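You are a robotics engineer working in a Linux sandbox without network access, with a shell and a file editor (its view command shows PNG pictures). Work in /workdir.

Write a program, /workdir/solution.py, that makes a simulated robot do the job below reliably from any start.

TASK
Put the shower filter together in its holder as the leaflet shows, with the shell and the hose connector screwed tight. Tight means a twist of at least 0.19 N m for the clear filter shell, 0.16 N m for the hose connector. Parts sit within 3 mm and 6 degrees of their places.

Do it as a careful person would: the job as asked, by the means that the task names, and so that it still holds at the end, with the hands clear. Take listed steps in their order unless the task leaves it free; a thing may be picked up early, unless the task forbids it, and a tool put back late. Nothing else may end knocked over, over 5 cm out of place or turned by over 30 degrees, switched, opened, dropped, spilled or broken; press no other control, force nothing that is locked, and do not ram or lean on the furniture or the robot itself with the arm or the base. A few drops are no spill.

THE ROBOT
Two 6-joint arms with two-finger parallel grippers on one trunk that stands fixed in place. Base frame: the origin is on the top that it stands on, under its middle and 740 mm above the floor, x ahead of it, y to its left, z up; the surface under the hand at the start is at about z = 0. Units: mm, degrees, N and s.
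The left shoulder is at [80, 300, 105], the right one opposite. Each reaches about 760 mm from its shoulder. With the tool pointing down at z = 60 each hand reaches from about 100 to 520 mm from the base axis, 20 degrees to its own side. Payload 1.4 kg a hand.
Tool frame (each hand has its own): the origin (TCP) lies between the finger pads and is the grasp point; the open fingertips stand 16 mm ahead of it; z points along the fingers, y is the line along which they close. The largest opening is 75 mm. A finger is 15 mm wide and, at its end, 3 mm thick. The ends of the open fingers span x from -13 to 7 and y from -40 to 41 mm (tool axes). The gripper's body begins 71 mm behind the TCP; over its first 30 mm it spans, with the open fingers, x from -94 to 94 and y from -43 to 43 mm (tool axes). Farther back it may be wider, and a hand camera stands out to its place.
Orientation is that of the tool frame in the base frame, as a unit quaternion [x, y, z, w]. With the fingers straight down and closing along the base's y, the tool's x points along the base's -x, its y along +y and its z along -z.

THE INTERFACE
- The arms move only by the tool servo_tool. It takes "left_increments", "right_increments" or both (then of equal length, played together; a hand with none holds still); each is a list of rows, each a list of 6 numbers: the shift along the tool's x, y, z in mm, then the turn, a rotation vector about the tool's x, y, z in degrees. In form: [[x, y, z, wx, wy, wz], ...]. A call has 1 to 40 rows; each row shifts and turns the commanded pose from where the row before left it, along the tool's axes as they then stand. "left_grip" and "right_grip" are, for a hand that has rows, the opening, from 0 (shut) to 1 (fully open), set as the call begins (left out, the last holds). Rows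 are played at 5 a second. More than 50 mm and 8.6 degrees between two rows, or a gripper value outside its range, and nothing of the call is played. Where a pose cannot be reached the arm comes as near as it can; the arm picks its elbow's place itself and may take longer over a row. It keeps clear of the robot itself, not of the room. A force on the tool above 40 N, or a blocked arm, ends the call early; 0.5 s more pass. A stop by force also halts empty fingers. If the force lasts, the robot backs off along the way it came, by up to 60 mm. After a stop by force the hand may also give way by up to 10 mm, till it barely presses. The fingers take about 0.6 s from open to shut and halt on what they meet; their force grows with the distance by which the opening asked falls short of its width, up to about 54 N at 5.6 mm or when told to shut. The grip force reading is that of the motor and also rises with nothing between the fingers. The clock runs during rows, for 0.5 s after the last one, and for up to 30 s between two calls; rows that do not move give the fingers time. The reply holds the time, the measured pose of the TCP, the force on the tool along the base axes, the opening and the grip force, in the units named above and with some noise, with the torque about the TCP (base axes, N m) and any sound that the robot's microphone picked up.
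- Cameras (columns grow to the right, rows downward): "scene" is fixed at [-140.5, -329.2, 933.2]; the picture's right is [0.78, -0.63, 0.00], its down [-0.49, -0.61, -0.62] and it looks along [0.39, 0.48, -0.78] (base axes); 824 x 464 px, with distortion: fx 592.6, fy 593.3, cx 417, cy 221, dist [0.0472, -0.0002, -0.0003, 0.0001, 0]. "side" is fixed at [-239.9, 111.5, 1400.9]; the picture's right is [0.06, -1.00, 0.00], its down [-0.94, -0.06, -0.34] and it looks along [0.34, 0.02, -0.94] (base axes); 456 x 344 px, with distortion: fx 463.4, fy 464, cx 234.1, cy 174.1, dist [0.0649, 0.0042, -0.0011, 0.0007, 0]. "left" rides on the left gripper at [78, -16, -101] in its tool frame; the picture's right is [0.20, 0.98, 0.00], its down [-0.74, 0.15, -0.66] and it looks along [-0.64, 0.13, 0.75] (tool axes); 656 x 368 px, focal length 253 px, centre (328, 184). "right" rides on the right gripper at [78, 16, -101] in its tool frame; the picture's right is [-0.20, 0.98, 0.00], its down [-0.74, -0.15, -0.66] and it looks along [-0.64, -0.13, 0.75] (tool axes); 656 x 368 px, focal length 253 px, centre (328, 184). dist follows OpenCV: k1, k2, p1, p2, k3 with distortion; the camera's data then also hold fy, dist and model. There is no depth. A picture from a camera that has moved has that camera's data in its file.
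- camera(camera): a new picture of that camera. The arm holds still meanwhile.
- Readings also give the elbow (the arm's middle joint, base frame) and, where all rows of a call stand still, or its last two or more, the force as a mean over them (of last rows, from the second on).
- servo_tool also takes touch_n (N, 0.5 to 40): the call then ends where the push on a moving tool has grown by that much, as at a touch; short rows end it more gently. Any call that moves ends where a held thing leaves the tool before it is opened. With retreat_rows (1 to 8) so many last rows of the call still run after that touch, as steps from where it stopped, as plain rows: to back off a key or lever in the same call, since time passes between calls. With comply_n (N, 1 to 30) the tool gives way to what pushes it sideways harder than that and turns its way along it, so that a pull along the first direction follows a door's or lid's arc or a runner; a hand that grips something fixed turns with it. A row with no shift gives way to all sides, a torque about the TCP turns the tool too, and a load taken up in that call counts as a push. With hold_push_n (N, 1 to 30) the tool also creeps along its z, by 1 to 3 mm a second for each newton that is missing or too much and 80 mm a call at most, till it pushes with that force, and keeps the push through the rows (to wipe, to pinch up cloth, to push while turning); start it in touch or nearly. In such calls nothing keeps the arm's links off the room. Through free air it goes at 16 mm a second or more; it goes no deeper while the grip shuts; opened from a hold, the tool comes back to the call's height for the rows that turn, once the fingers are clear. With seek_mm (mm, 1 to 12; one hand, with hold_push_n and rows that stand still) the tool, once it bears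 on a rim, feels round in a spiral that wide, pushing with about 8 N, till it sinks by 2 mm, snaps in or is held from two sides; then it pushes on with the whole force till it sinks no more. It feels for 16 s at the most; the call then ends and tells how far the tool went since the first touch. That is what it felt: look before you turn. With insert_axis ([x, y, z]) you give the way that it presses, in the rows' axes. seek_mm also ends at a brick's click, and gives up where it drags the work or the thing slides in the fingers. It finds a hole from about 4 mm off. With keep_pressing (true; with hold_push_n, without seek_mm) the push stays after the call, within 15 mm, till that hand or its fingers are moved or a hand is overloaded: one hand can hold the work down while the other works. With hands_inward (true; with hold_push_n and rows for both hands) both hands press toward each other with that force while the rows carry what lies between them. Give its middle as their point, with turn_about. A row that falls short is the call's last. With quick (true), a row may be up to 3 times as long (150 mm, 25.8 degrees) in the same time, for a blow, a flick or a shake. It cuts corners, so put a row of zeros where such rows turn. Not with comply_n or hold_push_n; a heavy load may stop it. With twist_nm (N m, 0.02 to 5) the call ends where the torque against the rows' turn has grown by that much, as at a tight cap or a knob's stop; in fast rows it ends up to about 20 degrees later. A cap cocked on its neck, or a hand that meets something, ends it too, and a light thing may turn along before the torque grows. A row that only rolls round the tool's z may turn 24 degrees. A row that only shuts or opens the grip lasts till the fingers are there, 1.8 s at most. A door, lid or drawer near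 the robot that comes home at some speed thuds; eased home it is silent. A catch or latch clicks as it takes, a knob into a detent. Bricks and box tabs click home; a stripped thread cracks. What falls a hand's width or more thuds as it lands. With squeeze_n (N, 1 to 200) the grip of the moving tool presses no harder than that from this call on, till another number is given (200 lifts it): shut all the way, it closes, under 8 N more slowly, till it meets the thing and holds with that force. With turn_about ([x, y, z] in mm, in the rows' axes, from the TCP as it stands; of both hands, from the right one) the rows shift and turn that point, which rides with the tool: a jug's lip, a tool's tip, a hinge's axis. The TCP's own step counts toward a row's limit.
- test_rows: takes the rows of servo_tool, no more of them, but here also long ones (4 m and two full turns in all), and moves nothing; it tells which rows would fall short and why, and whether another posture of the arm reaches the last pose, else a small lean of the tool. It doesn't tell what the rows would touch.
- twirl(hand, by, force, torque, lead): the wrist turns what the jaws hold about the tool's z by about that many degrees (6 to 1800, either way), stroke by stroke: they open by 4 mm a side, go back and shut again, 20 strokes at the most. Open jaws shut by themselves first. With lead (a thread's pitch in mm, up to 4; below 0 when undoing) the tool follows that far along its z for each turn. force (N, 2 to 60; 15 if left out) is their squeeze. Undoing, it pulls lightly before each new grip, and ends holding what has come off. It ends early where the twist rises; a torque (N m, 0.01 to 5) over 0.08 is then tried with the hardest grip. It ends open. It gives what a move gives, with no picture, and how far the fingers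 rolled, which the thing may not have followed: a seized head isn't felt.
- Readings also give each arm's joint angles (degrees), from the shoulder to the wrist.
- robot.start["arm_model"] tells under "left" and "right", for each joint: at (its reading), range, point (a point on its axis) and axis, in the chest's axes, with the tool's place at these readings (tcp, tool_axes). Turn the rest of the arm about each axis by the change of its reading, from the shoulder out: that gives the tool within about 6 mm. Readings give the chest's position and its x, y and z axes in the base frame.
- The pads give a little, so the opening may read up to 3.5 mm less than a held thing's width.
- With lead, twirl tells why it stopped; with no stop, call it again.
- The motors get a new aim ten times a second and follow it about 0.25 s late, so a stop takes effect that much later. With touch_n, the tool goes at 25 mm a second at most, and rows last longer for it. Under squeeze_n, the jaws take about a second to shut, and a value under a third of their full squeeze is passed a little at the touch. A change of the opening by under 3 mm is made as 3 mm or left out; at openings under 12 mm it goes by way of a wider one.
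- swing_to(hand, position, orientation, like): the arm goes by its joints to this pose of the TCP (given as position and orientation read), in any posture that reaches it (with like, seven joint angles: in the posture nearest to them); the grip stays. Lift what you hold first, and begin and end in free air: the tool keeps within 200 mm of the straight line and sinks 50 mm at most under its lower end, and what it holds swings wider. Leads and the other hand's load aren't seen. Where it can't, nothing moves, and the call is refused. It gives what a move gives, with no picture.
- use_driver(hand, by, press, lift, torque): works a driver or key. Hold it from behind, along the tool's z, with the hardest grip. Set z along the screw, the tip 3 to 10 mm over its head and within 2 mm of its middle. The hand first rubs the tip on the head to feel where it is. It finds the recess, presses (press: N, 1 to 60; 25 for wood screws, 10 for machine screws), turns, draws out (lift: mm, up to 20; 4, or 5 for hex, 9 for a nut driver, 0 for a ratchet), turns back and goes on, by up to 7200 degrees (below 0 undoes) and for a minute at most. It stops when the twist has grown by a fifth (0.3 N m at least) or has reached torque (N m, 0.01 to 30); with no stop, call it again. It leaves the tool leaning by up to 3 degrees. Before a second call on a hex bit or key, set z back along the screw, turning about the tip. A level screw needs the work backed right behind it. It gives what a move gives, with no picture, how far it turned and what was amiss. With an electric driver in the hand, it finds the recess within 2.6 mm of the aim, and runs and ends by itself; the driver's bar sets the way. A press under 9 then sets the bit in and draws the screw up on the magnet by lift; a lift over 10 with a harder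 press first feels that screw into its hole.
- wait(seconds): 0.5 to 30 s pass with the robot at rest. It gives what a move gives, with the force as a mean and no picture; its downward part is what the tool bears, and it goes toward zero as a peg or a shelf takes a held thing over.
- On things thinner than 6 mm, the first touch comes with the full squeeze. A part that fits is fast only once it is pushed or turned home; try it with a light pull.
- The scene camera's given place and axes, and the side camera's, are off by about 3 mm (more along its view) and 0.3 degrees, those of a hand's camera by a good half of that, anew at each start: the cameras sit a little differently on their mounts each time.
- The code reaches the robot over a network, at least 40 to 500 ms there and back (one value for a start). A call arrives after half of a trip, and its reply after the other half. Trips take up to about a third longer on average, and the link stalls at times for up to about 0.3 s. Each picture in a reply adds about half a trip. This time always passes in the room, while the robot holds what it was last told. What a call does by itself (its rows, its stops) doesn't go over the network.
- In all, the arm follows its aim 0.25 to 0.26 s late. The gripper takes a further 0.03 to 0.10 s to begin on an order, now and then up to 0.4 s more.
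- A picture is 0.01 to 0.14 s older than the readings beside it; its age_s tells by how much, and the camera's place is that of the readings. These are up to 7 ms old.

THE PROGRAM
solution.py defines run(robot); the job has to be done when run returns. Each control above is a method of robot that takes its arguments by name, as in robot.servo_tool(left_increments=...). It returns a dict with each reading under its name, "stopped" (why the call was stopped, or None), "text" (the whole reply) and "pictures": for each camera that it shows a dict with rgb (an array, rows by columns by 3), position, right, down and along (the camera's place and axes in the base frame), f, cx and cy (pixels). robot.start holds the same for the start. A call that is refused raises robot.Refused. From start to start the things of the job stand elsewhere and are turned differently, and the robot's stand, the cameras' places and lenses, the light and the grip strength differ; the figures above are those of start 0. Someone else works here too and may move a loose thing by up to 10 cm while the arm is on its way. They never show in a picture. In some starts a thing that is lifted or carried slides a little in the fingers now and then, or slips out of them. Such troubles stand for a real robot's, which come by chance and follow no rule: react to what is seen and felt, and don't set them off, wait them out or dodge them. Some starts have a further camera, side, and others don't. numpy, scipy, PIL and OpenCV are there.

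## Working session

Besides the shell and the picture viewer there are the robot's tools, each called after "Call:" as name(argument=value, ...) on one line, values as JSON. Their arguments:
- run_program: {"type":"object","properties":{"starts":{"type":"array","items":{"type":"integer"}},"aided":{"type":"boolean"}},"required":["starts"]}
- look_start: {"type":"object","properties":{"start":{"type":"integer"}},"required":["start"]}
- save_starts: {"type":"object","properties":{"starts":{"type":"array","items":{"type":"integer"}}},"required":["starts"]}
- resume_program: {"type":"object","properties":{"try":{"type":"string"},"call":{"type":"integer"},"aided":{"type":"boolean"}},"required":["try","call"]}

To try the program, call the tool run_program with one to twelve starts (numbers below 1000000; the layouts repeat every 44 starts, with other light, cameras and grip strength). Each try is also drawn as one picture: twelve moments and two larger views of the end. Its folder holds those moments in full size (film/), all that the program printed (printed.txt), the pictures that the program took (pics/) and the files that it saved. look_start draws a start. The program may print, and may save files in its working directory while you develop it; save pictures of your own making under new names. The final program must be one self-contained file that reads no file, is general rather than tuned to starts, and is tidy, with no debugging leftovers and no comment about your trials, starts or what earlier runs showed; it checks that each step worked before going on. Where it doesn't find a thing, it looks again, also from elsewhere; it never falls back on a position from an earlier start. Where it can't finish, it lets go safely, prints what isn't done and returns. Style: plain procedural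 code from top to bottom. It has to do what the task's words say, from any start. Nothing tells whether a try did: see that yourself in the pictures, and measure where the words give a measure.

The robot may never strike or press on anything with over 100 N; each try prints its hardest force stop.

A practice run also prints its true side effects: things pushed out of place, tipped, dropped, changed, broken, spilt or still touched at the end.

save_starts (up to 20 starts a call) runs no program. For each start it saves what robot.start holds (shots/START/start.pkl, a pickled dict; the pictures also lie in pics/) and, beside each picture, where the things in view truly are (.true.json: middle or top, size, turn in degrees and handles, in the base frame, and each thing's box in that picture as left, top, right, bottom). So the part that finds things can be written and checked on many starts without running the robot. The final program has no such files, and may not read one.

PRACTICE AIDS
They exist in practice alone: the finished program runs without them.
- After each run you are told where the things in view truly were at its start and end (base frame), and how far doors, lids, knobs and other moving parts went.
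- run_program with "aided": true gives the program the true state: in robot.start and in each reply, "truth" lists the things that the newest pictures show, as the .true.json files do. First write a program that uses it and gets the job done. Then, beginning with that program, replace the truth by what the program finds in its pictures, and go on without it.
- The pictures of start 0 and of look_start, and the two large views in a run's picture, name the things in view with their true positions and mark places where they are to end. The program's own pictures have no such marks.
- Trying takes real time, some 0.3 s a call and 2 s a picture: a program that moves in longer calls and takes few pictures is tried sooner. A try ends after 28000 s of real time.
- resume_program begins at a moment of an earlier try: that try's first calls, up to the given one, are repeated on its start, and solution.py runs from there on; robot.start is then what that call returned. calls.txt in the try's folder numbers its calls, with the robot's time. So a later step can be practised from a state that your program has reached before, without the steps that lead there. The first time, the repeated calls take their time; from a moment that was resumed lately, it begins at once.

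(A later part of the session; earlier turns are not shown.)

View /workdir/v/a.png

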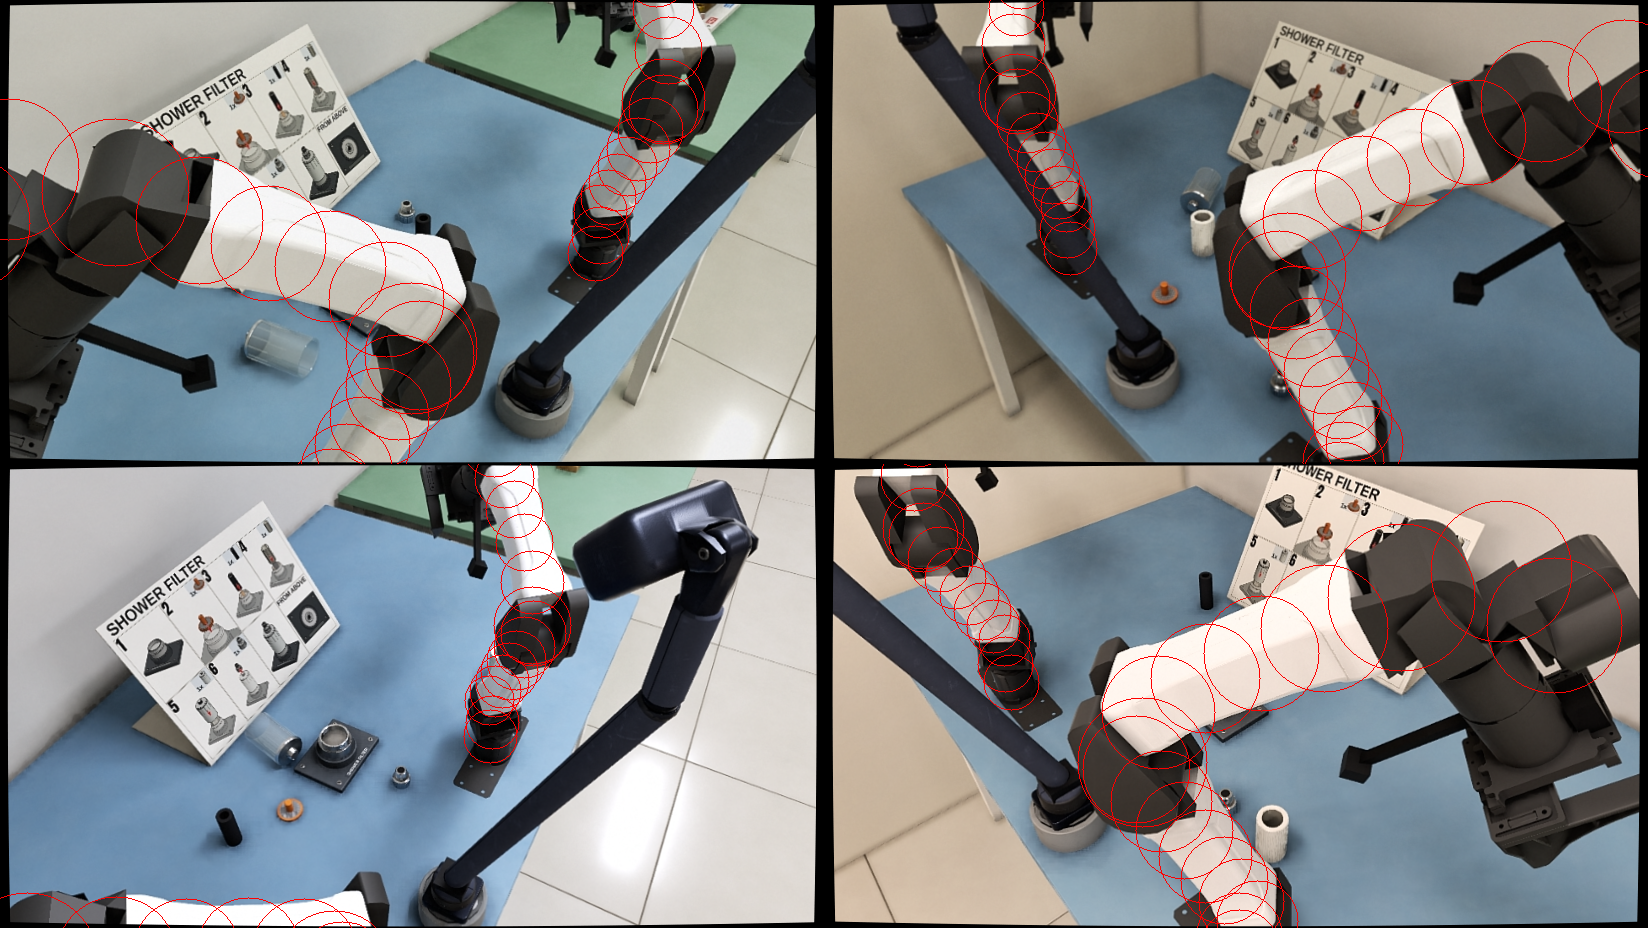

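```bash
cd /workdir && wc -l lib/*.py && cat lib/a_kin.py lib/b_things.py
```

```text
  160 lib/a_kin.py
  132 lib/b_things.py
  209 lib/c_motion.py
  300 lib/d_vision.py
  357 lib/e_find.py
  596 lib/f_job.py
 1754 total
"""Puts the shower filter together in its holder and screws the shell and the hose connector tight."""
from itertools import chain
from types import SimpleNamespace

import cv2
import numpy as np
from numpy.linalg import inv, norm
from scipy.optimize import least_squares
from scipy.spatial.transform import Rotation

job = SimpleNamespace()


class Trouble(Exception):
    """A step did not work."""


# ---------------------------------------------------------------- geometry of the arms

SIDE = {"left": 1.0, "right": -1.0}
UP = np.array([0.0, 0.0, 1.0])
DOWNWARD = np.diag([-1.0, 1.0, -1.0])
UPPER_ARM, FOREARM, WRIST_DROP = 264.0, np.array([245.0, 0.0, 60.0]), 74.0
WRIST_TO_TCP = np.array([44.0, 0.0, 166.3])
LOW = np.array([-148.0, -88.0, -88.0, -178.0, -88.0, -118.0])
HIGH = np.array([148.0, 118.0, 85.0, -2.0, 88.0, 118.0])
FULL_OPENING = 75.0


def turn(axis, degrees):
    """Rotation matrices about the axis 0, 1 or 2."""
    angle = np.radians(np.asarray(degrees, float))
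    i, j = (axis + 1) % 3, (axis + 2) % 3
    m = np.zeros(angle.shape + (3, 3))
    m[..., axis, axis] = 1.0
    m[..., i, i] = m[..., j, j] = np.cos(angle)
    m[..., j, i] = np.sin(angle)
    m[..., i, j] = -np.sin(angle)
    return m


def frame(place=(0, 0, 0), axes=np.eye(3)):
    place, axes = np.asarray(place, float), np.asarray(axes, float)
    m = np.zeros(np.broadcast_shapes(place.shape[:-1], axes.shape[:-2]) + (4, 4))
    m[..., :3, :3], m[..., :3, 3], m[..., 3, 3] = axes, place, 1.0
    return m


def spin(degrees):
    return frame(axes=turn(2, degrees))


def rise(height):
    return frame(np.multiply.outer(height, UP))


def nudge(x):
    """The pose of a shift (mm) and a rotation vector (degrees)."""
    return frame(x[..., :3], Rotation.from_rotvec(x[..., 3:6], degrees=True).as_matrix())


def nudge_of(pose):
    return np.concatenate([pose[..., :3, 3], Rotation.from_matrix(pose[..., :3, :3]).as_rotvec(degrees=True)], -1)


def apply(pose, points):
    return points @ np.swapaxes(pose[..., :3, :3], -1, -2) + pose[..., None, :3, 3]


def foot(hand):
    return np.array([60.0, 300.0 * SIDE[hand], 105.0])


def arm_points(hand, q):
    """Shoulder, elbow, the wrist's pose and the tool's pose for one or many sets of joint angles."""
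    q = np.asarray(q, float)
    swing = turn(2, q[..., 0])
    shoulder = foot(hand) + 20.0 * swing[..., 0]
    elbow = shoulder + UPPER_ARM * (swing @ turn(1, q[..., 1]))[..., 2]
    wrist = elbow + swing @ turn(1, q[..., 1] + q[..., 2]) @ FOREARM
    pitch = swing @ turn(1, q[..., 1] + q[..., 2] + q[..., 3])
    axes = pitch @ turn(0, q[..., 4]) @ turn(2, q[..., 5]) @ DOWNWARD
    return shoulder, elbow, frame(wrist, pitch), frame(wrist - WRIST_DROP * pitch[..., 2] + axes @ WRIST_TO_TCP, axes)


def tool_pose(hand, q):
    return arm_points(hand, q)[3]


def joints_for(hand, pose):
    """Joint angles for tool poses; nan where the arm is too short."""
    axes = pose[..., :3, :3]
    centre = pose[..., :3, 3] - axes @ WRIST_TO_TCP - foot(hand)
    swing = np.degrees(np.arctan2(centre[..., 1], centre[..., 0]))
    m = turn(2, -swing) @ axes @ DOWNWARD
    pitch = np.arctan2(m[..., 0, 2], m[..., 2, 2])
    lean = np.degrees(np.arcsin(np.clip(-m[..., 1, 2], -1, 1)))
    roll = np.degrees(np.arctan2(m[..., 1, 0], m[..., 1, 1]))
    out = np.hypot(centre[..., 0], centre[..., 1]) - 20.0 + WRIST_DROP * np.sin(pitch)
    up = centre[..., 2] + WRIST_DROP * np.cos(pitch)
    fore = norm(FOREARM)
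    cosine = (out ** 2 + up ** 2 - UPPER_ARM ** 2 - fore ** 2) / (2 * UPPER_ARM * fore)
    bend = np.arccos(np.where(np.abs(cosine) < 0.96, cosine, np.nan))
    shoulder = np.degrees(np.arctan2(out, up) - np.arctan2(fore * np.sin(bend), UPPER_ARM + fore * np.cos(bend)))
    elbow = np.degrees(bend - np.arctan2(FOREARM[0], FOREARM[2]))
    return np.stack([swing, shoulder, elbow, np.degrees(pitch) - shoulder - elbow, lean, roll], -1)


def levers(hand, q):
    """How strongly the arm's weight bears on each joint."""
    shoulder, elbow, wrist, tool = arm_points(hand, q)
    swing, joint = turn(2, q[..., 0]), wrist[..., :3, 3]
    weight = tool[..., :3, 3] + tool[..., :3, :3] @ [-35.0, 0.0, -100.0]
    out, across = swing[..., 0], swing[..., 1]
    return np.stack([0 * q[..., 0], ((joint - shoulder) * out).sum(-1) / 300, ((joint - elbow) * out).sum(-1) / 300,
                     ((weight - joint) * out).sum(-1) / 100, ((weight - joint) * across).sum(-1) / 100,
                     tool[..., 2, 1]], -1)


# What an arm's readings get wrong: joint offsets, sag, play and the camera's seat, with their likely spread.
USUAL_ERRORS = np.array([[0, 0, 0, 0, 0, 0], [0, 0.2, -0.2, 0.7, -0.1, 0],
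                         [-0.15, -0.1, -0.04, -0.04, -0.03, -0.1], [0, 0, 0, 0, 0, 0]])
ERROR_SPREAD = np.array([[1.0, 1.0, 1.2, 2.5, 2.5, 3.0], [0.01, 0.4, 0.4, 0.3, 0.4, 0.3],
                         [0.05, 0.1, 0.05, 0.05, 0.04, 0.08], [1.5, 1.5, 2.5, 0.2, 0.2, 0.2]])


def joint_error(hand, q, heading, errors=None):
    """True minus read joint angles."""
    offset, sag, play, _ = job.arms[hand].errors if errors is None else errors
    return offset + sag * levers(hand, q) + play * heading


def true_joints(hand):
    arm = job.arms[hand]
    return arm.q + joint_error(hand, arm.q, arm.heading)


def true_tool(hand):
    return tool_pose(hand, true_joints(hand))


def joint_room(hand, q):
    """Degrees left to the nearest joint stop; negative beyond it."""
    read = q - job.arms[hand].errors[0]
    return np.nan_to_num(np.minimum(read - LOW, HIGH - read).min(-1), nan=-99.0)


def read_pose(reply, hand):
    return frame(reply[hand + "_position"], Rotation.from_quat(reply[hand + "_orientation"]).as_matrix())


def read_joints(reply, hand):
    """The joint angles that agree best with the rounded joint and pose readings."""
    a, side = reply[hand + "_joint angles"], SIDE[hand]
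    q = np.array([-side * a[0], a[1], a[3] - 90, a[4] - 90, side * (a[5] - 90), side * a[6]])
    here, scale = inv(tool_pose(hand, q)), np.array([0.1, 0.1, 0.1, 0.05, 0.05, 0.05])
    slopes = nudge_of(here @ tool_pose(hand, q + 0.03 * np.eye(6))) / scale
    return q + 0.03 * np.linalg.solve(slopes @ slopes.T + np.eye(6), slopes @ (nudge_of(here @ read_pose(reply, hand)) / scale))


# ---------------------------------------------------------------- the things of the job

def shape(solids, rings, walls, leans=(), **more):
    """A turned thing along its z: solids (r, z0, z1), rings (z, r, points, tone) and walls (r, z0, z1, points, tone).

    The tone is 1 where the inner side of an edge is the brighter one, -1 where it is the darker one, else 0.
    """
    return SimpleNamespace(solids=solids, rings=rings, walls=walls, leans=leans, radius=max(s[0] for s in solids),
                           height=max(s[2] for s in solids), **more)


BENCH = np.array([[-370.0, -700.0], [480.0, 700.0]])  # From the holder, which is screwed to it; walls stand beyond it.
PLATE = np.array([49.8, 64.75, 10.0])
LEAFLET = np.array([96.5, 210.0, 265.0])
SHAPES = {
    "holder": shape([(35.5, 10, 28), (29.2, 28, 47.7), (25.3, 47.7, 60)],
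                    [(10, 35.5, 24, -1), (28, 35.5, 32, 1), (47.7, 29.2, 32, 1), (60, 25.3, 48, 1), (60, 22.1, 48, -1)],
                    [(35.5, 10, 28, 3, -1), (29.2, 28, 47.7, 4, 0), (25.3, 47.7, 60, 3, 0)]),
    "strainer": shape([(21, 0, 5), (6.2, 5, 28)],
                      [(0, 21, 32, 0), (5, 21, 40, 0), (5, 17.8, 32, 0), (28, 5.8, 20, 1)], [(6.1, 5, 28, 8, 0)],
                      hold=19.0, width=12.5, seat=50.0, gates=[(60.0, "holder", 0.6)], squeeze=25, leans=(25, 50)),
    "core": shape([(12.8, 0, 75)], [(0.2, 12.7, 32, -1), (74.8, 12.7, 32, 0), (75, 7, 20, -1)], [(12.7, 0, 75, 20, -1)],
                  hold=50.0, width=26.0, seat=55.0, gates=[(78.0, "strainer", 0.6)], squeeze=25),
    "sleeve": shape([(20.5, 0, 75)], [(0, 20.5, 40, 0), (75, 20.5, 40, 1), (75, 14.2, 28, -1)], [(20.5, 0, 75, 20, 0)],
                    hold=48.0, width=41.0, seat=55.0, gates=[(130.0, "core", 0.9), (60.0, "holder", 1.3)], squeeze=20),
    "shell": shape([(29.1, 0, 83.5), (29, 83.5, 87), (27, 87, 89), (9.2, 89, 100), (8, 100, 101)],
                   [(0, 29.2, 56, 0), (83.5, 29, 48, 0), (87, 29.1, 48, 0), (89, 27.1, 48, 0), (99.9, 9.5, 20, 0), (101, 8.1, 20, 0)],
                   [(29.15, 0, 48, 14, 1), (29.35, 52, 83, 10, 1), (9.3, 90, 100, 4, 0)],
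                   hold=58.0, width=59.0, seat=50.0, gates=[(130.0, "sleeve", 1.5), (60.0, "holder", 0.7)], squeeze=35,
                   pitch=3.0, thread=9.0, running=25, tight=0.5),
    "connector": shape([(14.7, 0, 17.1), (12.45, 17.1, 19.3), (9.45, 19.3, 33.9), (8.2, 33.9, 35.2)],
                       [(0, 14.75, 20, 0), (17.1, 14.75, 36, 1), (19.3, 12.5, 28, -1), (33.9, 9.5, 28, 1), (35.2, 6, 40, -1)],
                       [(14.8, 0, 15.7, 5, 0), (9.5, 21.5, 33.3, 5, 0)],
                       hold=14.5, width=30.0, seat=139.0, gates=[(151.0, "shell", 0.6)], squeeze=30,
                       leans=(22,), pitch=1.8, thread=10.0, running=35, tight=0.42),
}
PARTS = ["strainer", "core", "sleeve", "shell", "connector"]
SCREWED = PARTS[3:]


# ---------------------------------------------------------------- keeping clear

FINGER_BALLS = np.array([(-11, 1.5, 14, 2), (5, 1.5, 14, 2), (-23, 3, 0, 4), (6, 2.5, 0, 3), (-41, 6, -20, 7),
                         (-18, 5, -20, 6), (5, 4, -20, 5), (-58, 8, -40, 10), (-30, 9, -40, 10), (2, 8, -40, 9),
                         (-76, 11, -62, 14), (-52, 12, -61, 14), (-27, 12, -60, 14), (-2, 13, -60, 14)], float)
PALM_BALLS = np.array([(x, y, -83, 14) for x in (-80, -55, -30, -5) for y in (-38, -13, 13, 38)]
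                      + [(-44, 0, -118, 33), (-44, 0, -160, 35), (15, 0, -122, 9), (45, 0, -112, 12)], float)
WRIST_BALLS = np.array([(58, 0, -74, 41), (52, 0, -20, 40), (0, 0, 0, 44)], float)
FOREARM_BALLS = np.array([(10, 0, 5, 52), (55, 0, 45, 42), (105, 0, 58, 38), (150, 0, 60, 38), (195, 0, 60, 40)], float)
MAST_BALLS = np.array([(0, 0, 10, 52), (0, 0, 60, 40)] + [(-0.3 * z, 0, 60 + z, 27) for z in range(30, 580, 30)]
                      + [(-120, 0, 670, 60), (-130, 0, 770, 58)], float)


def arm_balls(hand, q, opening, load=None):
    """Balls that cover the hand, the forearm and a load (name, pose in the tool): their middles and radii."""
    _, elbow, wrist, tool = arm_points(hand, q)
    finger = FINGER_BALLS + [0, opening / 2, 0, 0]
    balls = [finger, finger * [1, -1, 1, 1], PALM_BALLS, [(79, -16 * SIDE[hand], -101, 18)]]
    if load:
        for r, z0, z1 in SHAPES[load[0]].solids:
            rim = apply(load[1] @ spin(np.arange(0, 360, 45)), np.outer(np.linspace(z0, z1, 3), UP) + [r - 1, 0, 0])
            balls.append(np.c_[rim.reshape(-1, 3), np.ones(24)])
    balls = np.vstack(balls)
    forearm = apply(frame(elbow, turn(2, q[..., 0]) @ turn(1, q[..., 1] + q[..., 2])), FOREARM_BALLS[:, :3])
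    return (np.concatenate([apply(tool, balls[:, :3]), apply(wrist, WRIST_BALLS[:, :3]), forearm], -2),
            np.r_[balls[:, 3], WRIST_BALLS[:, 3], FOREARM_BALLS[:, 3]])


def stand_balls(hand, q):
    """Balls that cover an arm's foot and upper arm."""
    shoulder, elbow, _, _ = arm_points(hand, q)
    balls = [(*foot(hand)[:2], z, 48) for z in (30, 70)]
    return np.array(balls + [(*p, 44) for p in np.linspace(shoulder, elbow, 7)])


def distance_to(name, pose, points):
    p = (points - pose[:3, 3]) @ pose[:3, :3]
    out, z = np.hypot(p[..., 0], p[..., 1]), p[..., 2]
    if name == "leaflet":
        face = (-p[..., 0] - LEAFLET[0] + 0.506 * z) / np.hypot(1, 0.506)
        sides = [(face, p[..., 0] - LEAFLET[0], np.abs(p[..., 1]) - LEAFLET[1], z - LEAFLET[2])]
    else:
        sides = [(out - r, z0 - z, z - z1) for r, z0, z1 in SHAPES[name].solids]
    if name == "holder":
        sides.append((np.abs(p[..., 0]) - PLATE[0], np.abs(p[..., 1]) - PLATE[1], z - PLATE[2] - 2))
    return np.min([norm(np.maximum(s, 0), axis=0) + np.minimum(np.max(s, 0), 0) for s in sides], 0)


def berth(name):
    """The extra room that a thing gets: the leaflet and the open stack in the holder topple easily."""
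    return 12.0 if name == "leaflet" or name in job.seated[1:] and "shell" not in job.seated else 0.0


def bench():
    """The corners of the bench's top, as far as they are known."""
    return BENCH + job.things["holder"][:2, 3] if "holder" in job.things else np.array([[-200.0, -900.0], [800.0, 900.0]])


def clearance(hand, q, opening, load=None, close=(), planned=False):
    """The least distance of the arm from the table, the walls, the things and the rest of the robot.

    It may come close to what is named in close; with "fingertips" there, these may wedge in beside anything.
    For a move that is only planned, the other arm counts as parked.
    """
    middles, radii = arm_balls(hand, np.nan_to_num(q), opening, load)
    gaps = np.minimum(middles[..., 2] + (6.0 if "table" in close else 0.0), (bench()[1] + 45 - middles[..., :2]).min(-1))
    wedge = np.zeros(len(radii))
    wedge[[*range(7), *range(len(FINGER_BALLS), len(FINGER_BALLS) + 7)]] = 22.0 * ("fingertips" in close)
    for name, pose in job.things.items():
        allowed = 8.0 if name in close else wedge * (name not in job.seated) - berth(name)
        gaps = np.minimum(gaps, distance_to(name, pose, middles) + allowed)
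    other = other_hand(hand)
    posture = parked(other) if planned else true_joints(other)
    robot = np.vstack([MAST_BALLS[:14], stand_balls(other, posture), stand_balls(hand, posture)[:2] - [0, 0, 0, 8],
                       np.column_stack(arm_balls(other, posture, FULL_OPENING))[::-1][:25]])
    squares = (middles ** 2).sum(-1)[..., None] + (robot[:, :3] ** 2).sum(1) - 2 * middles @ robot[:, :3].T
    gaps = np.minimum(gaps, (np.sqrt(np.abs(squares)) - robot[:, 3] - 5).min(-1))
    gaps = np.minimum(gaps, norm(np.maximum(np.abs(np.abs(middles - [60, 0, 0]) - [0, 300, 0]) - [22, 98, 46], 0), axis=-1) - 16)
    shoulder, elbow, _, _ = arm_points(hand, np.nan_to_num(q))
    for share in (0, 0.2, 0.4, 0.6):
        own = norm(middles[..., :-5, :] - (shoulder + share * (elbow - shoulder))[..., None, :], axis=-1) - 50
        gaps[..., :-5] = np.minimum(gaps[..., :-5], own)
    gaps = (gaps - radii).min(-1)
    for barred in job.arms[hand].barred:
        gaps = np.minimum(gaps, norm(np.nan_to_num(q - barred) * [1, 1, 1, 0.6, 0.6, 0.2], axis=-1) - 3)
    return gaps


def other_hand(hand):
    return "left" if hand == "right" else "right"
```

```bash
cd /workdir && cat lib/c_motion.py
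```

```text
# ---------------------------------------------------------------- moving

# How far the command has to lead each joint against its friction, rising and falling.
USUAL_DRAG = np.array([[0.42, 0.9, 0.75, 0.95, 0.8, 0.8], [-0.42, -0.9, -1.25, -0.95, -0.8, -0.8]])
PAD_MIDDLE = np.array([-3.0, 0.0, 8.0])
LIFTED = np.array([0.0, 5.0, -10.0, -15.0, 0.0, 0.0])
RAISED = np.array([0.0, -22.0, -8.0, -12.0, 0.0, 0.0])


def take_readings(reply):
    job.reply = reply
    for hand, arm in job.arms.items():
        q = read_joints(reply, hand)
        arm.heading = np.where(np.abs(q - arm.q) > 0.06, np.sign(q - arm.q), arm.heading)
        arm.q, arm.opening = q, reply[hand + "_grip_width"]


def stay(hand):
    """Makes the arm's present pose the commanded one, which a stop leaves unknown."""
    arm, q = job.arms[hand], job.arms[hand].q
    try:
        take_readings(job.robot.swing_to(hand=hand, position=job.reply[hand + "_position"], like=job.reply[hand + "_joint angles"],
                                         orientation=job.reply[hand + "_orientation"]))
        arm.aim, arm.astray = q, False
    except job.robot.Refused:
        pass


def command(hand, aims, opening=None, **options):
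    """Plays commanded joint angles, a row each. Returns why the robot stopped early, or None."""
    arm = job.arms[hand]
    rows = []
    for a, b in zip([arm.aim, *aims], aims):
        for count in range(2, 200):
            poses = tool_pose(hand, np.linspace(a, b, count))
            steps = nudge_of(inv(poses[:-1]) @ poses[1:])
            if norm(steps[:, :3], axis=1).max() < 48 and norm(steps[:, 3:], axis=1).max() < 8.3:
                break
        rows += steps.tolist()
    if opening is not None:
        options[hand + "_grip"] = float(np.clip(opening / FULL_OPENING, 0, 1))
    for first in range(0, len(rows), 40):
        take_readings(job.robot.servo_tool(**{hand + "_increments": rows[first:first + 40]}, **options))
        stopped = job.reply["stopped"]
        if stopped:
            arm.aim, arm.astray = arm.q, True
            if arm.load or "left the tool" not in stopped:
                return stopped
            return command(hand, aims[norm(aims - arm.q, axis=1).argmin():], None, **options)
        if "out of reach" in job.reply["text"]:
            arm.barred.append(true_joints(hand))
            arm.aim, arm.astray = arm.q + np.where(arm.heading > 0, *USUAL_DRAG), True
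            return "the %s arm does not get any farther" % hand
    arm.aim = aims[-1]
    return None


def follow(hand, path, free=True, rest=3, **options):
    """Leads the arm through true joint angles. In free air it also learns the joints' friction."""
    arm = job.arms[hand]
    if free and arm.astray:
        stay(hand)
    at, heading, aims = arm.q, arm.heading, []
    for q in path:
        step = q - at - joint_error(hand, q, heading)
        if aims and np.abs(step).max() < 0.04:
            aims.append(aims[-1])
            continue
        moving = np.abs(step) > 0.04
        heading = np.where(moving, np.sign(step), heading)
        at = np.where(moving, q - joint_error(hand, q, heading), at)
        aims.append(at + np.where(moving, np.where(heading > 0, *arm.drag), arm.drag.mean(0)))
    aims = np.clip(aims + aims[-1:] * rest, LOW + 0.8, HIGH - 0.8)
    stopped = command(hand, aims, **options)
    if free and not stopped:
        for way, sign in enumerate((1, -1)):
            lead = np.clip(arm.aim - arm.q, USUAL_DRAG[way] - 1.5, USUAL_DRAG[way] + 1.5)
            arm.drag[way] += 0.6 * (moving & (heading == sign)) * (lead - arm.drag[way])
    return stopped


def go(hand, path, **options):
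    """Follows a path that has to be free."""
    stopped = follow(hand, path, **options)
    if stopped:
        raise Trouble(stopped)


def slopes_at(hand, point):
    """How a point that rides with the tool moves for each degree of each joint."""
    q = true_joints(hand)
    places = apply(tool_pose(hand, q + 0.01 * np.eye(7, 6)), point[None])[:, 0]
    return (places[:6] - places[6]).T / 0.01


def aside(hand, point, place):
    """The way from a point that rides with the tool to a place, and its slopes: z counts along the shoulder's sweep."""
    slopes, shear = slopes_at(hand, point), np.eye(3)
    shear[:2, 2] = -slopes[:2, 1] / slopes[2, 1]
    return shear @ (place - apply(true_tool(hand), point[None])[0]), shear @ slopes


def trim(hand, point, place, within, deep=1.5):
    """Brings a point that rides with the tool to a place: sideways by the wrist, up and down by the shoulder.

    A joint that is to move only a little takes a run-up, for from rest it would stick or jump.
    """
    limit = norm(aside(hand, point, place)[0][:2]) + 5
    for _ in range(8):
        error, slopes = aside(hand, point, place)
        if norm(error[:2]) < within and abs(error[2]) < deep or norm(error[:2]) > limit:
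            break
        step = np.zeros(6)
        step[3:5] = np.linalg.lstsq(np.vstack([slopes[:2, 3:5], 0.2 * np.eye(2)]), np.r_[error[:2], 0, 0], rcond=None)[0]
        step = np.where(np.abs(step) * norm(slopes[:2], axis=0) < 0.5 * within, 0, step.clip(-2.5, 2.5))
        left = error[2] - slopes[2] @ step
        step[1] = np.clip(left / slopes[2, 1], -2.5, 2.5) if abs(left) > 0.9 * deep else 0
        run_up = np.where(np.abs(step) < 0.6, -0.7 * np.sign(step), 0)
        run_up[1] = min(step[1], 0) - 0.6 if step[1] and step[1] < 0.6 else 0
        go(hand, true_joints(hand) + ([run_up] * 3 + [step] if run_up.any() else [step]))


def settle(hand, goal, within):
    """Corrects the arm till its pads are that many mm from where the goal puts them."""
    if np.abs(goal - true_joints(hand)).max() > 0.5:
        go(hand, [goal])
    trim(hand, PAD_MIDDLE, apply(tool_pose(hand, goal), PAD_MIDDLE[None])[0], within)


def joint_line(hand, corners, pace=1.0):
    """Joint angles in short steps from the first corner through the others."""
    path = []
    for a, b in zip(corners[:-1], corners[1:]):
        places = tool_pose(hand, np.linspace(a, b, 9))[:, :3, 3]
        steps = max(norm(np.diff(places, axis=0), axis=1).max() * 8 / 28, np.abs(b - a).max() / 7,
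                    (abs(b[0] - a[0]) + abs((b - a)[1:4].sum()) + np.abs(b - a)[4:].sum()) / 7.5) / pace
        path.extend(np.linspace(a, b, int(steps) + 2)[1:])


def straight_line(hand, pose, step):
    start = true_tool(hand)
    change = nudge_of(inv(start) @ pose)
    steps = int(max(norm(change[:3]) / step, norm(change[3:]) / 5)) + 1
    path = joints_for(hand, start @ nudge(np.outer(np.arange(1, steps + 1) / steps, change)))
    if joint_room(hand, path).min() < -1:
        raise Trouble("the arm does not reach along its way")
    return path


def glide(hand, pose, step=10.0, within=None, **options):
    """Moves the tool in a straight line."""
    path = straight_line(hand, pose, step)
    go(hand, path, **options)
    if within:
        settle(hand, path[-1], within)


def detours(hand, q):
    """Postures over the given one by which the arm can leave it or come to it."""
    raised = RAISED + [q[0], 0, 0, 0, 0.5 * q[4], q[5]]
    above = joints_for(hand, rise(45.0) @ tool_pose(hand, q))
    lift = [above] if joint_room(hand, above) > 2 else []
    return [[], lift, [q + 0.3 * (raised - q)], lift + [q + 0.6 * (raised - q)], lift + [raised],
            lift + [raised, RAISED + [q[0], 0, 0, 0, 0, 0]]]


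def travel(hand, goal, opening=None, within=None):
    """Moves the arm to true joint angles by the shortest way that keeps clear of everything."""
    arm, start = job.arms[hand], true_joints(hand)
    paths = [joint_line(hand, [start, *leave, *come[::-1], goal], 0.6 if arm.load else 1.0)
             for leave in detours(hand, start) for come in detours(hand, goal)]
    best, least = None, np.inf
    for path in sorted(paths, key=len):
        fine = np.vstack([np.linspace(a, b, 2, endpoint=False) for a, b in zip([start, *path], path)] + [goal])
        gaps = clearance(hand, fine, max(arm.opening, opening or 0), arm.load)
        places = tool_pose(hand, fine)[:, :3, 3]
        gone = np.r_[0, norm(np.diff(places, axis=0), axis=1).cumsum()]
        wanted = np.minimum(25.0, np.minimum(gaps[0] + 0.15 * gone, gaps[-1] + 0.15 * (gone[-1] - gone)) - 3)
        lack = max((wanted - gaps).max(), 0) + 10 * max(min(gaps[0], gaps[-1], 5) - gaps.min() - 3, 0)
        away = [norm(places[:, :2] - places[end, :2], axis=1) + places[end, 2] - 12 for end in (0, -1)]
        lack += 0.1 * max((np.minimum(np.minimum(*away), 160 if arm.load else 130) - places[:, 2]).max(), 0)
        if lack < least:
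            best, least = path, lack
        if lack == 0:
            break
    if least > 45:
        raise Trouble("no free way for the %s arm" % hand)
    go(hand, best, opening=opening)
    if within:
        settle(hand, goal, within)


def parked(hand):
    return RAISED + [45 * SIDE[hand], 0, 0, 0, 0, 0]


def park(hand):
    if np.abs(true_joints(hand) - parked(hand)).max() > 8:
        travel(hand, parked(hand))


def set_grip(hand, opening, squeeze=200, rows=4):
    """Works the fingers while the arm rests."""
    arm = job.arms[hand]
    command(hand, np.tile(arm.q + arm.drag.mean(0), (rows, 1)), opening, squeeze_n=squeeze)
    return arm.opening
```

```bash
cd /workdir && cat lib/d_vision.py
```

```text
# ---------------------------------------------------------------- fitting outlines to pictures

FINGER_CORNERS = np.array([(x, y, z) for z, front, back, thick in ((16, 7, -13, 3), (-19, 10, -24, 8), (-60, 11, -70, 25),
                                                                  (-70, 11, -88, 26))
                           for x in (front, back) for y in (0, thick)], float)


def picture_pose(picture):
    axes = np.array([picture["right"], picture["down"], picture["along"]]).T
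    return frame(picture["position"], Rotation.from_matrix(axes).as_matrix())


def make_view(picture, camera):
    """A picture made ready for fitting: no distortion, its gradients, and which pixels the fingers leave free."""
    rgb = np.ascontiguousarray(picture["rgb"], np.uint8)
    lens = np.array([[picture["f"], 0, picture["cx"] - 0.5], [0, picture.get("fy", picture["f"]), picture["cy"] - 0.5],
                     [0, 0, 1]])
    free = np.ones(rgb.shape[:2], np.uint8)
    if picture.get("dist") is not None:
        rgb, free = (cv2.undistort(image, lens, np.asarray(picture["dist"], float)) for image in (rgb, free))
    colours = cv2.cvtColor(rgb, cv2.COLOR_RGB2YCrCb).astype(np.float32)
    soft = cv2.GaussianBlur(np.dstack([110 * np.log(colours[..., 0] + 40), 1.5 * colours[..., 1:]]), (0, 0), 0.7)
    view = SimpleNamespace(camera=camera, rgb=rgb, lens=lens, free=free, pose=job.shift @ picture_pose(picture), slack=10.0,
                           gx=cv2.Sobel(soft, -1, 1, 0, scale=0.125), gy=cv2.Sobel(soft, -1, 0, 1, scale=0.125))
    if camera in SIDE:
        arm = job.arms[camera]
        view.q, view.heading = joints_for(camera, picture_pose(picture) @ inv(arm.mount)), arm.heading
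        view.slack = 9.0 if len(arm.sightings) > 1 else 40.0
        fingers = np.zeros_like(free)
        fingers[283:] = 1
        for sign in (1, -1):
            corners = (FINGER_CORNERS + [0, arm.opening / 2, 0]) * [1, sign, 1]
            uv = pixels(view, apply(inv(arm.mount @ nudge(arm.errors[3])), corners)).round().astype(np.int32)
            for first in (0, 4, 8):
                cv2.fillConvexPoly(fingers, cv2.convexHull(uv[first:first + 8]), 1)
        view.free = 1 - cv2.dilate(fingers, np.ones((9, 9), np.uint8))
        view.pose = camera_pose(camera, view.q, view.heading)
    return view


def look(camera):
    return make_view(job.robot.camera(camera=camera)["pictures"][camera], camera)


def camera_pose(hand, q, heading, errors=None):
    """Where a hand's camera truly is at the joint angles read."""
    arm = job.arms[hand]
    errors = arm.errors if errors is None else errors
    return tool_pose(hand, q + joint_error(hand, q, heading, errors)) @ arm.mount @ nudge(errors[3])


def pixels(view, points):
    """Pixels of points given in the camera's axes."""
    return points[..., :2] / np.maximum(points[..., 2:], 1.0) * np.diag(view.lens)[:2] + view.lens[:2, 2]


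def usable(view, points):
    """Which points (in the camera's axes) fall on free pixels."""
    uv = pixels(view, points).round().astype(int)
    height, width = view.free.shape
    inside = (points[..., 2] > 20) & (uv > 2).all(-1) & (uv < [width - 3, height - 3]).all(-1)
    return inside & (view.free[uv[..., 1].clip(0, height - 1), uv[..., 0].clip(0, width - 1)] > 0)


def hidden(points, eye, solids, grown):
    """Which points lie behind upright cylinders, grown by so much, as seen from the eye."""
    d = eye - points
    a = np.maximum((d[:, :2] ** 2).sum(1), 1e-9)
    b = (points[:, :2] * d[:, :2]).sum(1) / a
    c = (points[:, :2] ** 2).sum(1)
    dz = np.where(np.abs(d[:, 2]) < 1e-6, 1e-6, d[:, 2])
    hit = np.zeros(len(points), bool)
    for r, z0, z1 in solids:
        half = np.sqrt(np.maximum(b * b - (c - (r + grown) ** 2) / a, 0))
        t0, t1 = (z0 - grown - points[:, 2]) / dz, (z1 + grown - points[:, 2]) / dz
        enter = np.maximum(np.maximum(-b - half, np.minimum(t0, t1)), 0)
        hit |= enter < np.minimum(np.minimum(half - b, np.maximum(t0, t1)), 1)
    return hit


def outline(name, eye):
    """Points on a thing's edges as seen from the eye: rows of place, tangent, outward direction and tone."""
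    rows = []

    def line(a, b, out, count, tone):
        places = a + np.outer((np.arange(count) + 0.5) / count, b - a)
        rows.append(np.c_[places, np.tile(np.r_[(b - a) / norm(b - a), out, tone], (count, 1))])

    def ring(middle, r, count, tone):
        axes = turn(2, np.arange(count) * 360 / count)
        rows.append(np.c_[middle + r * axes[..., 0], axes[..., 1], axes[..., 0], np.full(count, tone)])

    for z, r, count, tone in SHAPES[name].rings:
        ring(z * UP, r, count, tone)
    for r, z0, z1, count, tone in SHAPES[name].walls:
        spread = np.arccos(min(r / max(np.hypot(*eye[:2]), 1e-6), 1.0))
        for out in turn(2, np.degrees(np.arctan2(eye[1], eye[0]) + np.array([spread, -spread])))[..., 0]:
            line(r * out + z0 * UP, r * out + z1 * UP, out, count, tone)
    if name == "holder":
        for side, axes in enumerate(turn(2, [0, 90, 180, 270])):
            out, half = axes[:, 0], PLATE[side % 2]
            along, top = axes[:, 1] * (PLATE[1 - side % 2] - 4), out * (half - 0.3) + (PLATE[2] - 0.3) * UP
            ring(np.sign(out + axes[:, 1]).round() * [38, 53, 0] + 12 * UP, 4.1, 10, 1)
            if out @ eye > half:
                line(out * half - along, out * half + along, out, 16, -1)
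            else:
                line(top - along, top + along, out, 32, -1)
            if out @ eye > half + 0.3 * eye[2]:
                line(top - along, top + along, out, 16, 1)
    rows = np.vstack(rows)
    return rows[~hidden(rows[:, :3], eye, SHAPES[name].solids, -0.25)]


def traced(view, name, pose, others):
    """The visible edge points of a thing at a pose: places on it, pixels, normals in the picture and tones."""
    seen = inv(view.pose) @ pose
    rows = outline(name, inv(seen)[:3, 3])
    keep = usable(view, apply(seen, rows[:, :3]))
    for other, where in others.items():
        if other != name and other in SHAPES:
            to_other = inv(where)
            keep &= ~hidden(apply(to_other @ pose, rows[:, :3]), (to_other @ view.pose)[:3, 3], SHAPES[other].solids, 0.7)
    rows = rows[keep]
    uv, ahead, outside = (pixels(view, apply(seen, rows[:, :3] + 0.2 * step)) for step in (0, rows[:, 3:6], rows[:, 6:9]))
    normals = (ahead - uv)[:, ::-1] * [-1, 1] / np.maximum(norm(ahead - uv, axis=1, keepdims=True), 1e-9)
    normals *= np.where(((outside - uv) * normals).sum(1, keepdims=True) < 0, -1, 1)
    return rows[:, :3], uv, normals, rows[:, 9]


def nearest_edges(view, uv, normals, tones, reach):
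    """For each point, how far along its normal the fitting edge lies, and how clear that edge is (0 to 1)."""
    offsets = np.arange(-np.ceil(reach * 2) - 1, np.ceil(reach * 2) + 2) * 0.5
    tangents = normals[:, ::-1] * [1, -1]
    gx = gy = 0
    for side in (-1.0, 0.0, 1.0):
        at = (uv[:, None] + offsets[:, None] * normals[:, None] + side * tangents[:, None]).astype(np.float32)
        gx = gx + cv2.remap(view.gx, at, None, cv2.INTER_CUBIC) / 3
        gy = gy + cv2.remap(view.gy, at, None, cv2.INTER_CUBIC) / 3
    across, along = (gx * v[:, None, :1] + gy * v[:, None, 1:] for v in (normals, tangents))
    across[..., 0] *= across[..., 0] * tones[:, None] <= 0
    strength = np.sqrt(np.maximum((across ** 2).sum(-1) - 1.5 * (along ** 2).sum(-1), 0))
    mid = strength[:, 1:-1]
    merit = ((mid >= strength[:, :-2]) & (mid > strength[:, 2:])) * mid / (mid + 6.0)
    merit *= np.exp(-0.5 * (offsets[1:-1] / (0.7 * reach)) ** 2)
    k = merit.argmax(1) + 1
    a, b, c = (strength[np.arange(len(uv)), k + d] for d in (-1, 0, 1))
    shift = offsets[k] + 0.25 * np.clip((a - c) / np.minimum(a - 2 * b + c, -1e-6), -1, 1)
    return shift, (merit.max(1) > 0) * b / (b + 6.0)


def edge_maps(view):
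    """For twelve directions, how clear an edge lies at or next to each pixel."""
    if not hasattr(view, "maps"):
        xx, xy, yy = ((a * b).sum(-1) for a, b in ((view.gx, view.gx), (view.gx, view.gy), (view.gy, view.gy)))
        view.maps = []
        for angle in np.arange(12) * np.pi / 6:
            edge = np.sqrt(np.maximum((xx - yy) * np.cos(angle) + 2 * xy * np.sin(angle) - 0.6 * (xx + yy), 0) / 0.4)
            edge = cv2.dilate((edge / (edge + 8)).astype(np.float32), np.ones((3, 3), np.uint8))
            view.maps.append(np.where(view.free, cv2.GaussianBlur(edge, (0, 0), 1.0), np.float32(0.15)))
    return view.maps


def search(view, name, poses, reach, others, keep=4):
    """Slides the outlines of these poses over the picture and gives the best matches, swung about the camera."""
    maps = np.pad(edge_maps(view), ((0, 0), (reach, reach), (reach, reach)), constant_values=0.15)
    found = []
    for pose in poses:
        _, uv, normals, _ = traced(view, name, pose, others)
        if len(uv) < 15:
            continue
        ways = np.round(np.arctan2(normals[:, 1], normals[:, 0]) / np.pi * 12).astype(int) % 12
        total = sum(maps[way, v:v + 2 * reach + 1, u:u + 2 * reach + 1] for (u, v), way in zip(uv.round().astype(int), ways))
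        for _ in range(2):
            _, score, _, at = cv2.minMaxLoc(total)
            cv2.circle(total, at, 3, 0, -1)
            a, b = (inv(view.lens) @ np.append(uv.mean(0) + shift, 1) for shift in (0, np.array(at) - reach))
            swing = nudge(np.r_[0, 0, 0, np.degrees(np.cross(a, b) / norm(a) / norm(b))])
            found.append((score / len(uv), view.pose @ swing @ inv(view.pose) @ pose))
    return [pose for _, pose in sorted(found, key=lambda f: -f[0])[:keep]]


def refine(view, name, pose, expected, spread, others, reaches=(4, 3, 2, 2, 1.5, 1.5)):
    """Fits a thing's pose to the edges. It is held near the expected pose by the spread (mm, degrees; its own axes)."""
    fit = SimpleNamespace(pose=pose, support=0.0, points=0, information=np.zeros((6, 6)))
    prior = np.diag(np.asarray(spread, float) ** -2)
    for reach in reaches:
        places, uv, normals, tones = traced(view, name, fit.pose, others)
        if len(uv) < 15:
            fit.support = 0.0
            break
        shift, weight = nearest_edges(view, uv, normals, tones, reach)
        weight = weight / (1 + (shift / (0.4 * reach)) ** 2) ** 2
        moved = pixels(view, apply(inv(view.pose) @ fit.pose @ nudge(0.01 * np.eye(6)), places))
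        slopes = ((moved - uv) * normals).sum(-1) / 0.01
        fit.information, fit.support, fit.points = (slopes * weight) @ slopes.T, weight.mean(), len(uv)
        pull = (slopes * weight) @ shift - prior @ nudge_of(inv(expected) @ fit.pose)
        fit.pose = fit.pose @ nudge(np.linalg.solve(fit.information + prior, pull))
    return fit


def in_view():
    """All things with their poses, those in the hands included."""
    return dict(job.things, **{arm.load[0]: true_tool(hand) @ arm.load[1] for hand, arm in job.arms.items() if arm.load})


def locate(view, name, expected, spread, reach, trials=None, others=None):
    """The best fit of a thing within so many pixels of its expected pose or of the trial poses."""
    others = in_view() if others is None else others
    starts = [expected] + search(view, name, [expected] if trials is None else trials, reach, others)
    return max((refine(view, name, start, expected, spread, others) for start in starts), key=lambda fit: fit.support)


# ---------------------------------------------------------------- learning the arms' errors from the holder

def calibrate():
    """Fits both arms' errors and the holder's place to all sightings of the holder."""
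    def unpack(x):
        errors = USUAL_ERRORS + ERROR_SPREAD * x[3:].reshape(2, 4, 6)
        return job.holder_guess @ frame([*(job.holder_doubt * x[:2]), 0], turn(2, 15 * x[2])), dict(zip(SIDE, errors))

    def misfit(x):
        holder, errors = unpack(x)
        parts = [x]
        for hand, (q, heading, seen, weight) in sightings.items():
            slip = nudge_of(inv(camera_pose(hand, q, heading, errors[hand]) @ seen) @ holder)
            slip = (weight @ slip[..., None])[..., 0]
            parts.append((slip / (1 + (slip ** 2).sum(1, keepdims=True) / 12) ** 0.35).ravel())
        return np.concatenate(parts)

    sightings = {hand: [np.array(column) for column in zip(*arm.sightings)]
                 for hand, arm in job.arms.items() if arm.sightings}
    job.unknowns = least_squares(misfit, job.unknowns, method="lm", xtol=1e-4, ftol=1e-4).x
    job.things["holder"], errors = unpack(job.unknowns)
    for hand, arm in job.arms.items():
        arm.errors = errors[hand]


def hunt_holder(view):
    """Fits the holder in a picture whose camera may be some degrees off: by a wide search, then by tilting and turning."""
    holder, spread = job.things["holder"], [30, 30, 30, 6, 6, 15]
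    ray = (inv(view.pose) @ holder)[:3, 3]
    trials = [view.pose @ frame(ray * scale) @ inv(view.pose) @ holder @ spin(angle)
              for scale in (-0.06, 0, 0.06) for angle in range(-24, 25, 6)]
    fit = locate(view, "holder", holder, spread, 60, trials)
    steps = np.vstack([size * np.diag([0, 0, 8, 4, 4, 5])[2:] for size in (1, -1, 2, -2)])
    for _ in range(5):
        best = max((refine(view, "holder", fit.pose @ rise(30.0) @ nudge(step) @ rise(-30.0), holder, spread, in_view())
                    for step in steps), key=lambda fit: fit.support)
        if best.support < fit.support + 0.005:
            break
        fit = best
    return fit


def sight_holder(view):
    """Measures the holder in a hand's picture and improves the calibration with it."""
    arm = job.arms[view.camera]
    fit = locate(view, "holder", job.things["holder"], [6, 6, 6, 1.5, 1.5, 1.5], 12)
    if len(arm.sightings) < 2 or fit.support < 0.3 and fit.points > 150:
        fit = max(fit, hunt_holder(view), key=lambda fit: fit.support)
    if fit.support < 0.27 or fit.points < 60:
        return
    noise = inv(fit.information + 1e-4 * np.eye(6)) + np.diag([0.35, 0.35, 0.5, 0.15, 0.15, 0.12]) ** 2
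    arm.sightings.append((view.q, view.heading, inv(view.pose) @ fit.pose, np.linalg.cholesky(inv(noise)).T))
    calibrate()
    view.pose = camera_pose(view.camera, view.q, view.heading)


def viewpoint(hand, target, distance, roll=None, gap=30.0):
    """Joint angles from which a hand's camera sees the target past the open fingers, as steeply as may be."""
    arm = job.arms[hand]
    swing = np.degrees(np.arctan2(*(target - foot(hand))[1::-1]))
    rolls = np.arange(-90, 91, 30) if roll is None else roll + np.array([-15, 0, 15])
    pitch, lean, rolls, far, low = (g.ravel() for g in np.meshgrid(np.arange(-50, 21, 10), np.arange(-30, 31, 15), rolls,
                                                                   [1.0, 1.2, 1.45], [-0.42, -0.2]))
    axes = turn(2, swing) @ turn(1, pitch) @ turn(0, lean) @ turn(2, rolls) @ DOWNWARD
    ray = np.stack([0 * low, low, 1 + 0 * low], 1) @ arm.mount[:3, :3].T
    ray = (axes @ (ray / norm(ray, axis=1, keepdims=True))[..., None])[..., 0]
    q = joints_for(hand, frame(target - distance * far[:, None] * ray - axes @ arm.mount[:3, 3], axes))
    cost = 60 * np.abs(np.arccos(-ray[:, 2]) - 0.5) + 60 * (far - 1) + 0.1 * np.abs(q[:, 4])
    cost += 0.1 * np.abs(q[:, 5] - (arm.q[5] if roll is None else roll))
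    order = [i for i in np.argsort(cost) if joint_room(hand, q[i]) > 6][:200]
    for i in order:
        if clearance(hand, q[i], FULL_OPENING, arm.load, planned=True) > gap:
            return q[i]
    return None


def learn_arm(hand):
    """Shows a hand the holder from several sides."""
    arm = job.arms[hand]
    park(other_hand(hand))
    for roll, distance in ((0, 260), (-75, 210), (0, 190), (75, 210), (35, 240), (-35, 240)):
        q = viewpoint(hand, job.things["holder"][:3, 3] + 30 * UP, distance, roll, 30 if arm.sightings else 50)
        if q is not None and len(arm.sightings) < 4:
            travel(hand, q)
            sight_holder(look(hand))
    return len(arm.sightings) >= 2
```

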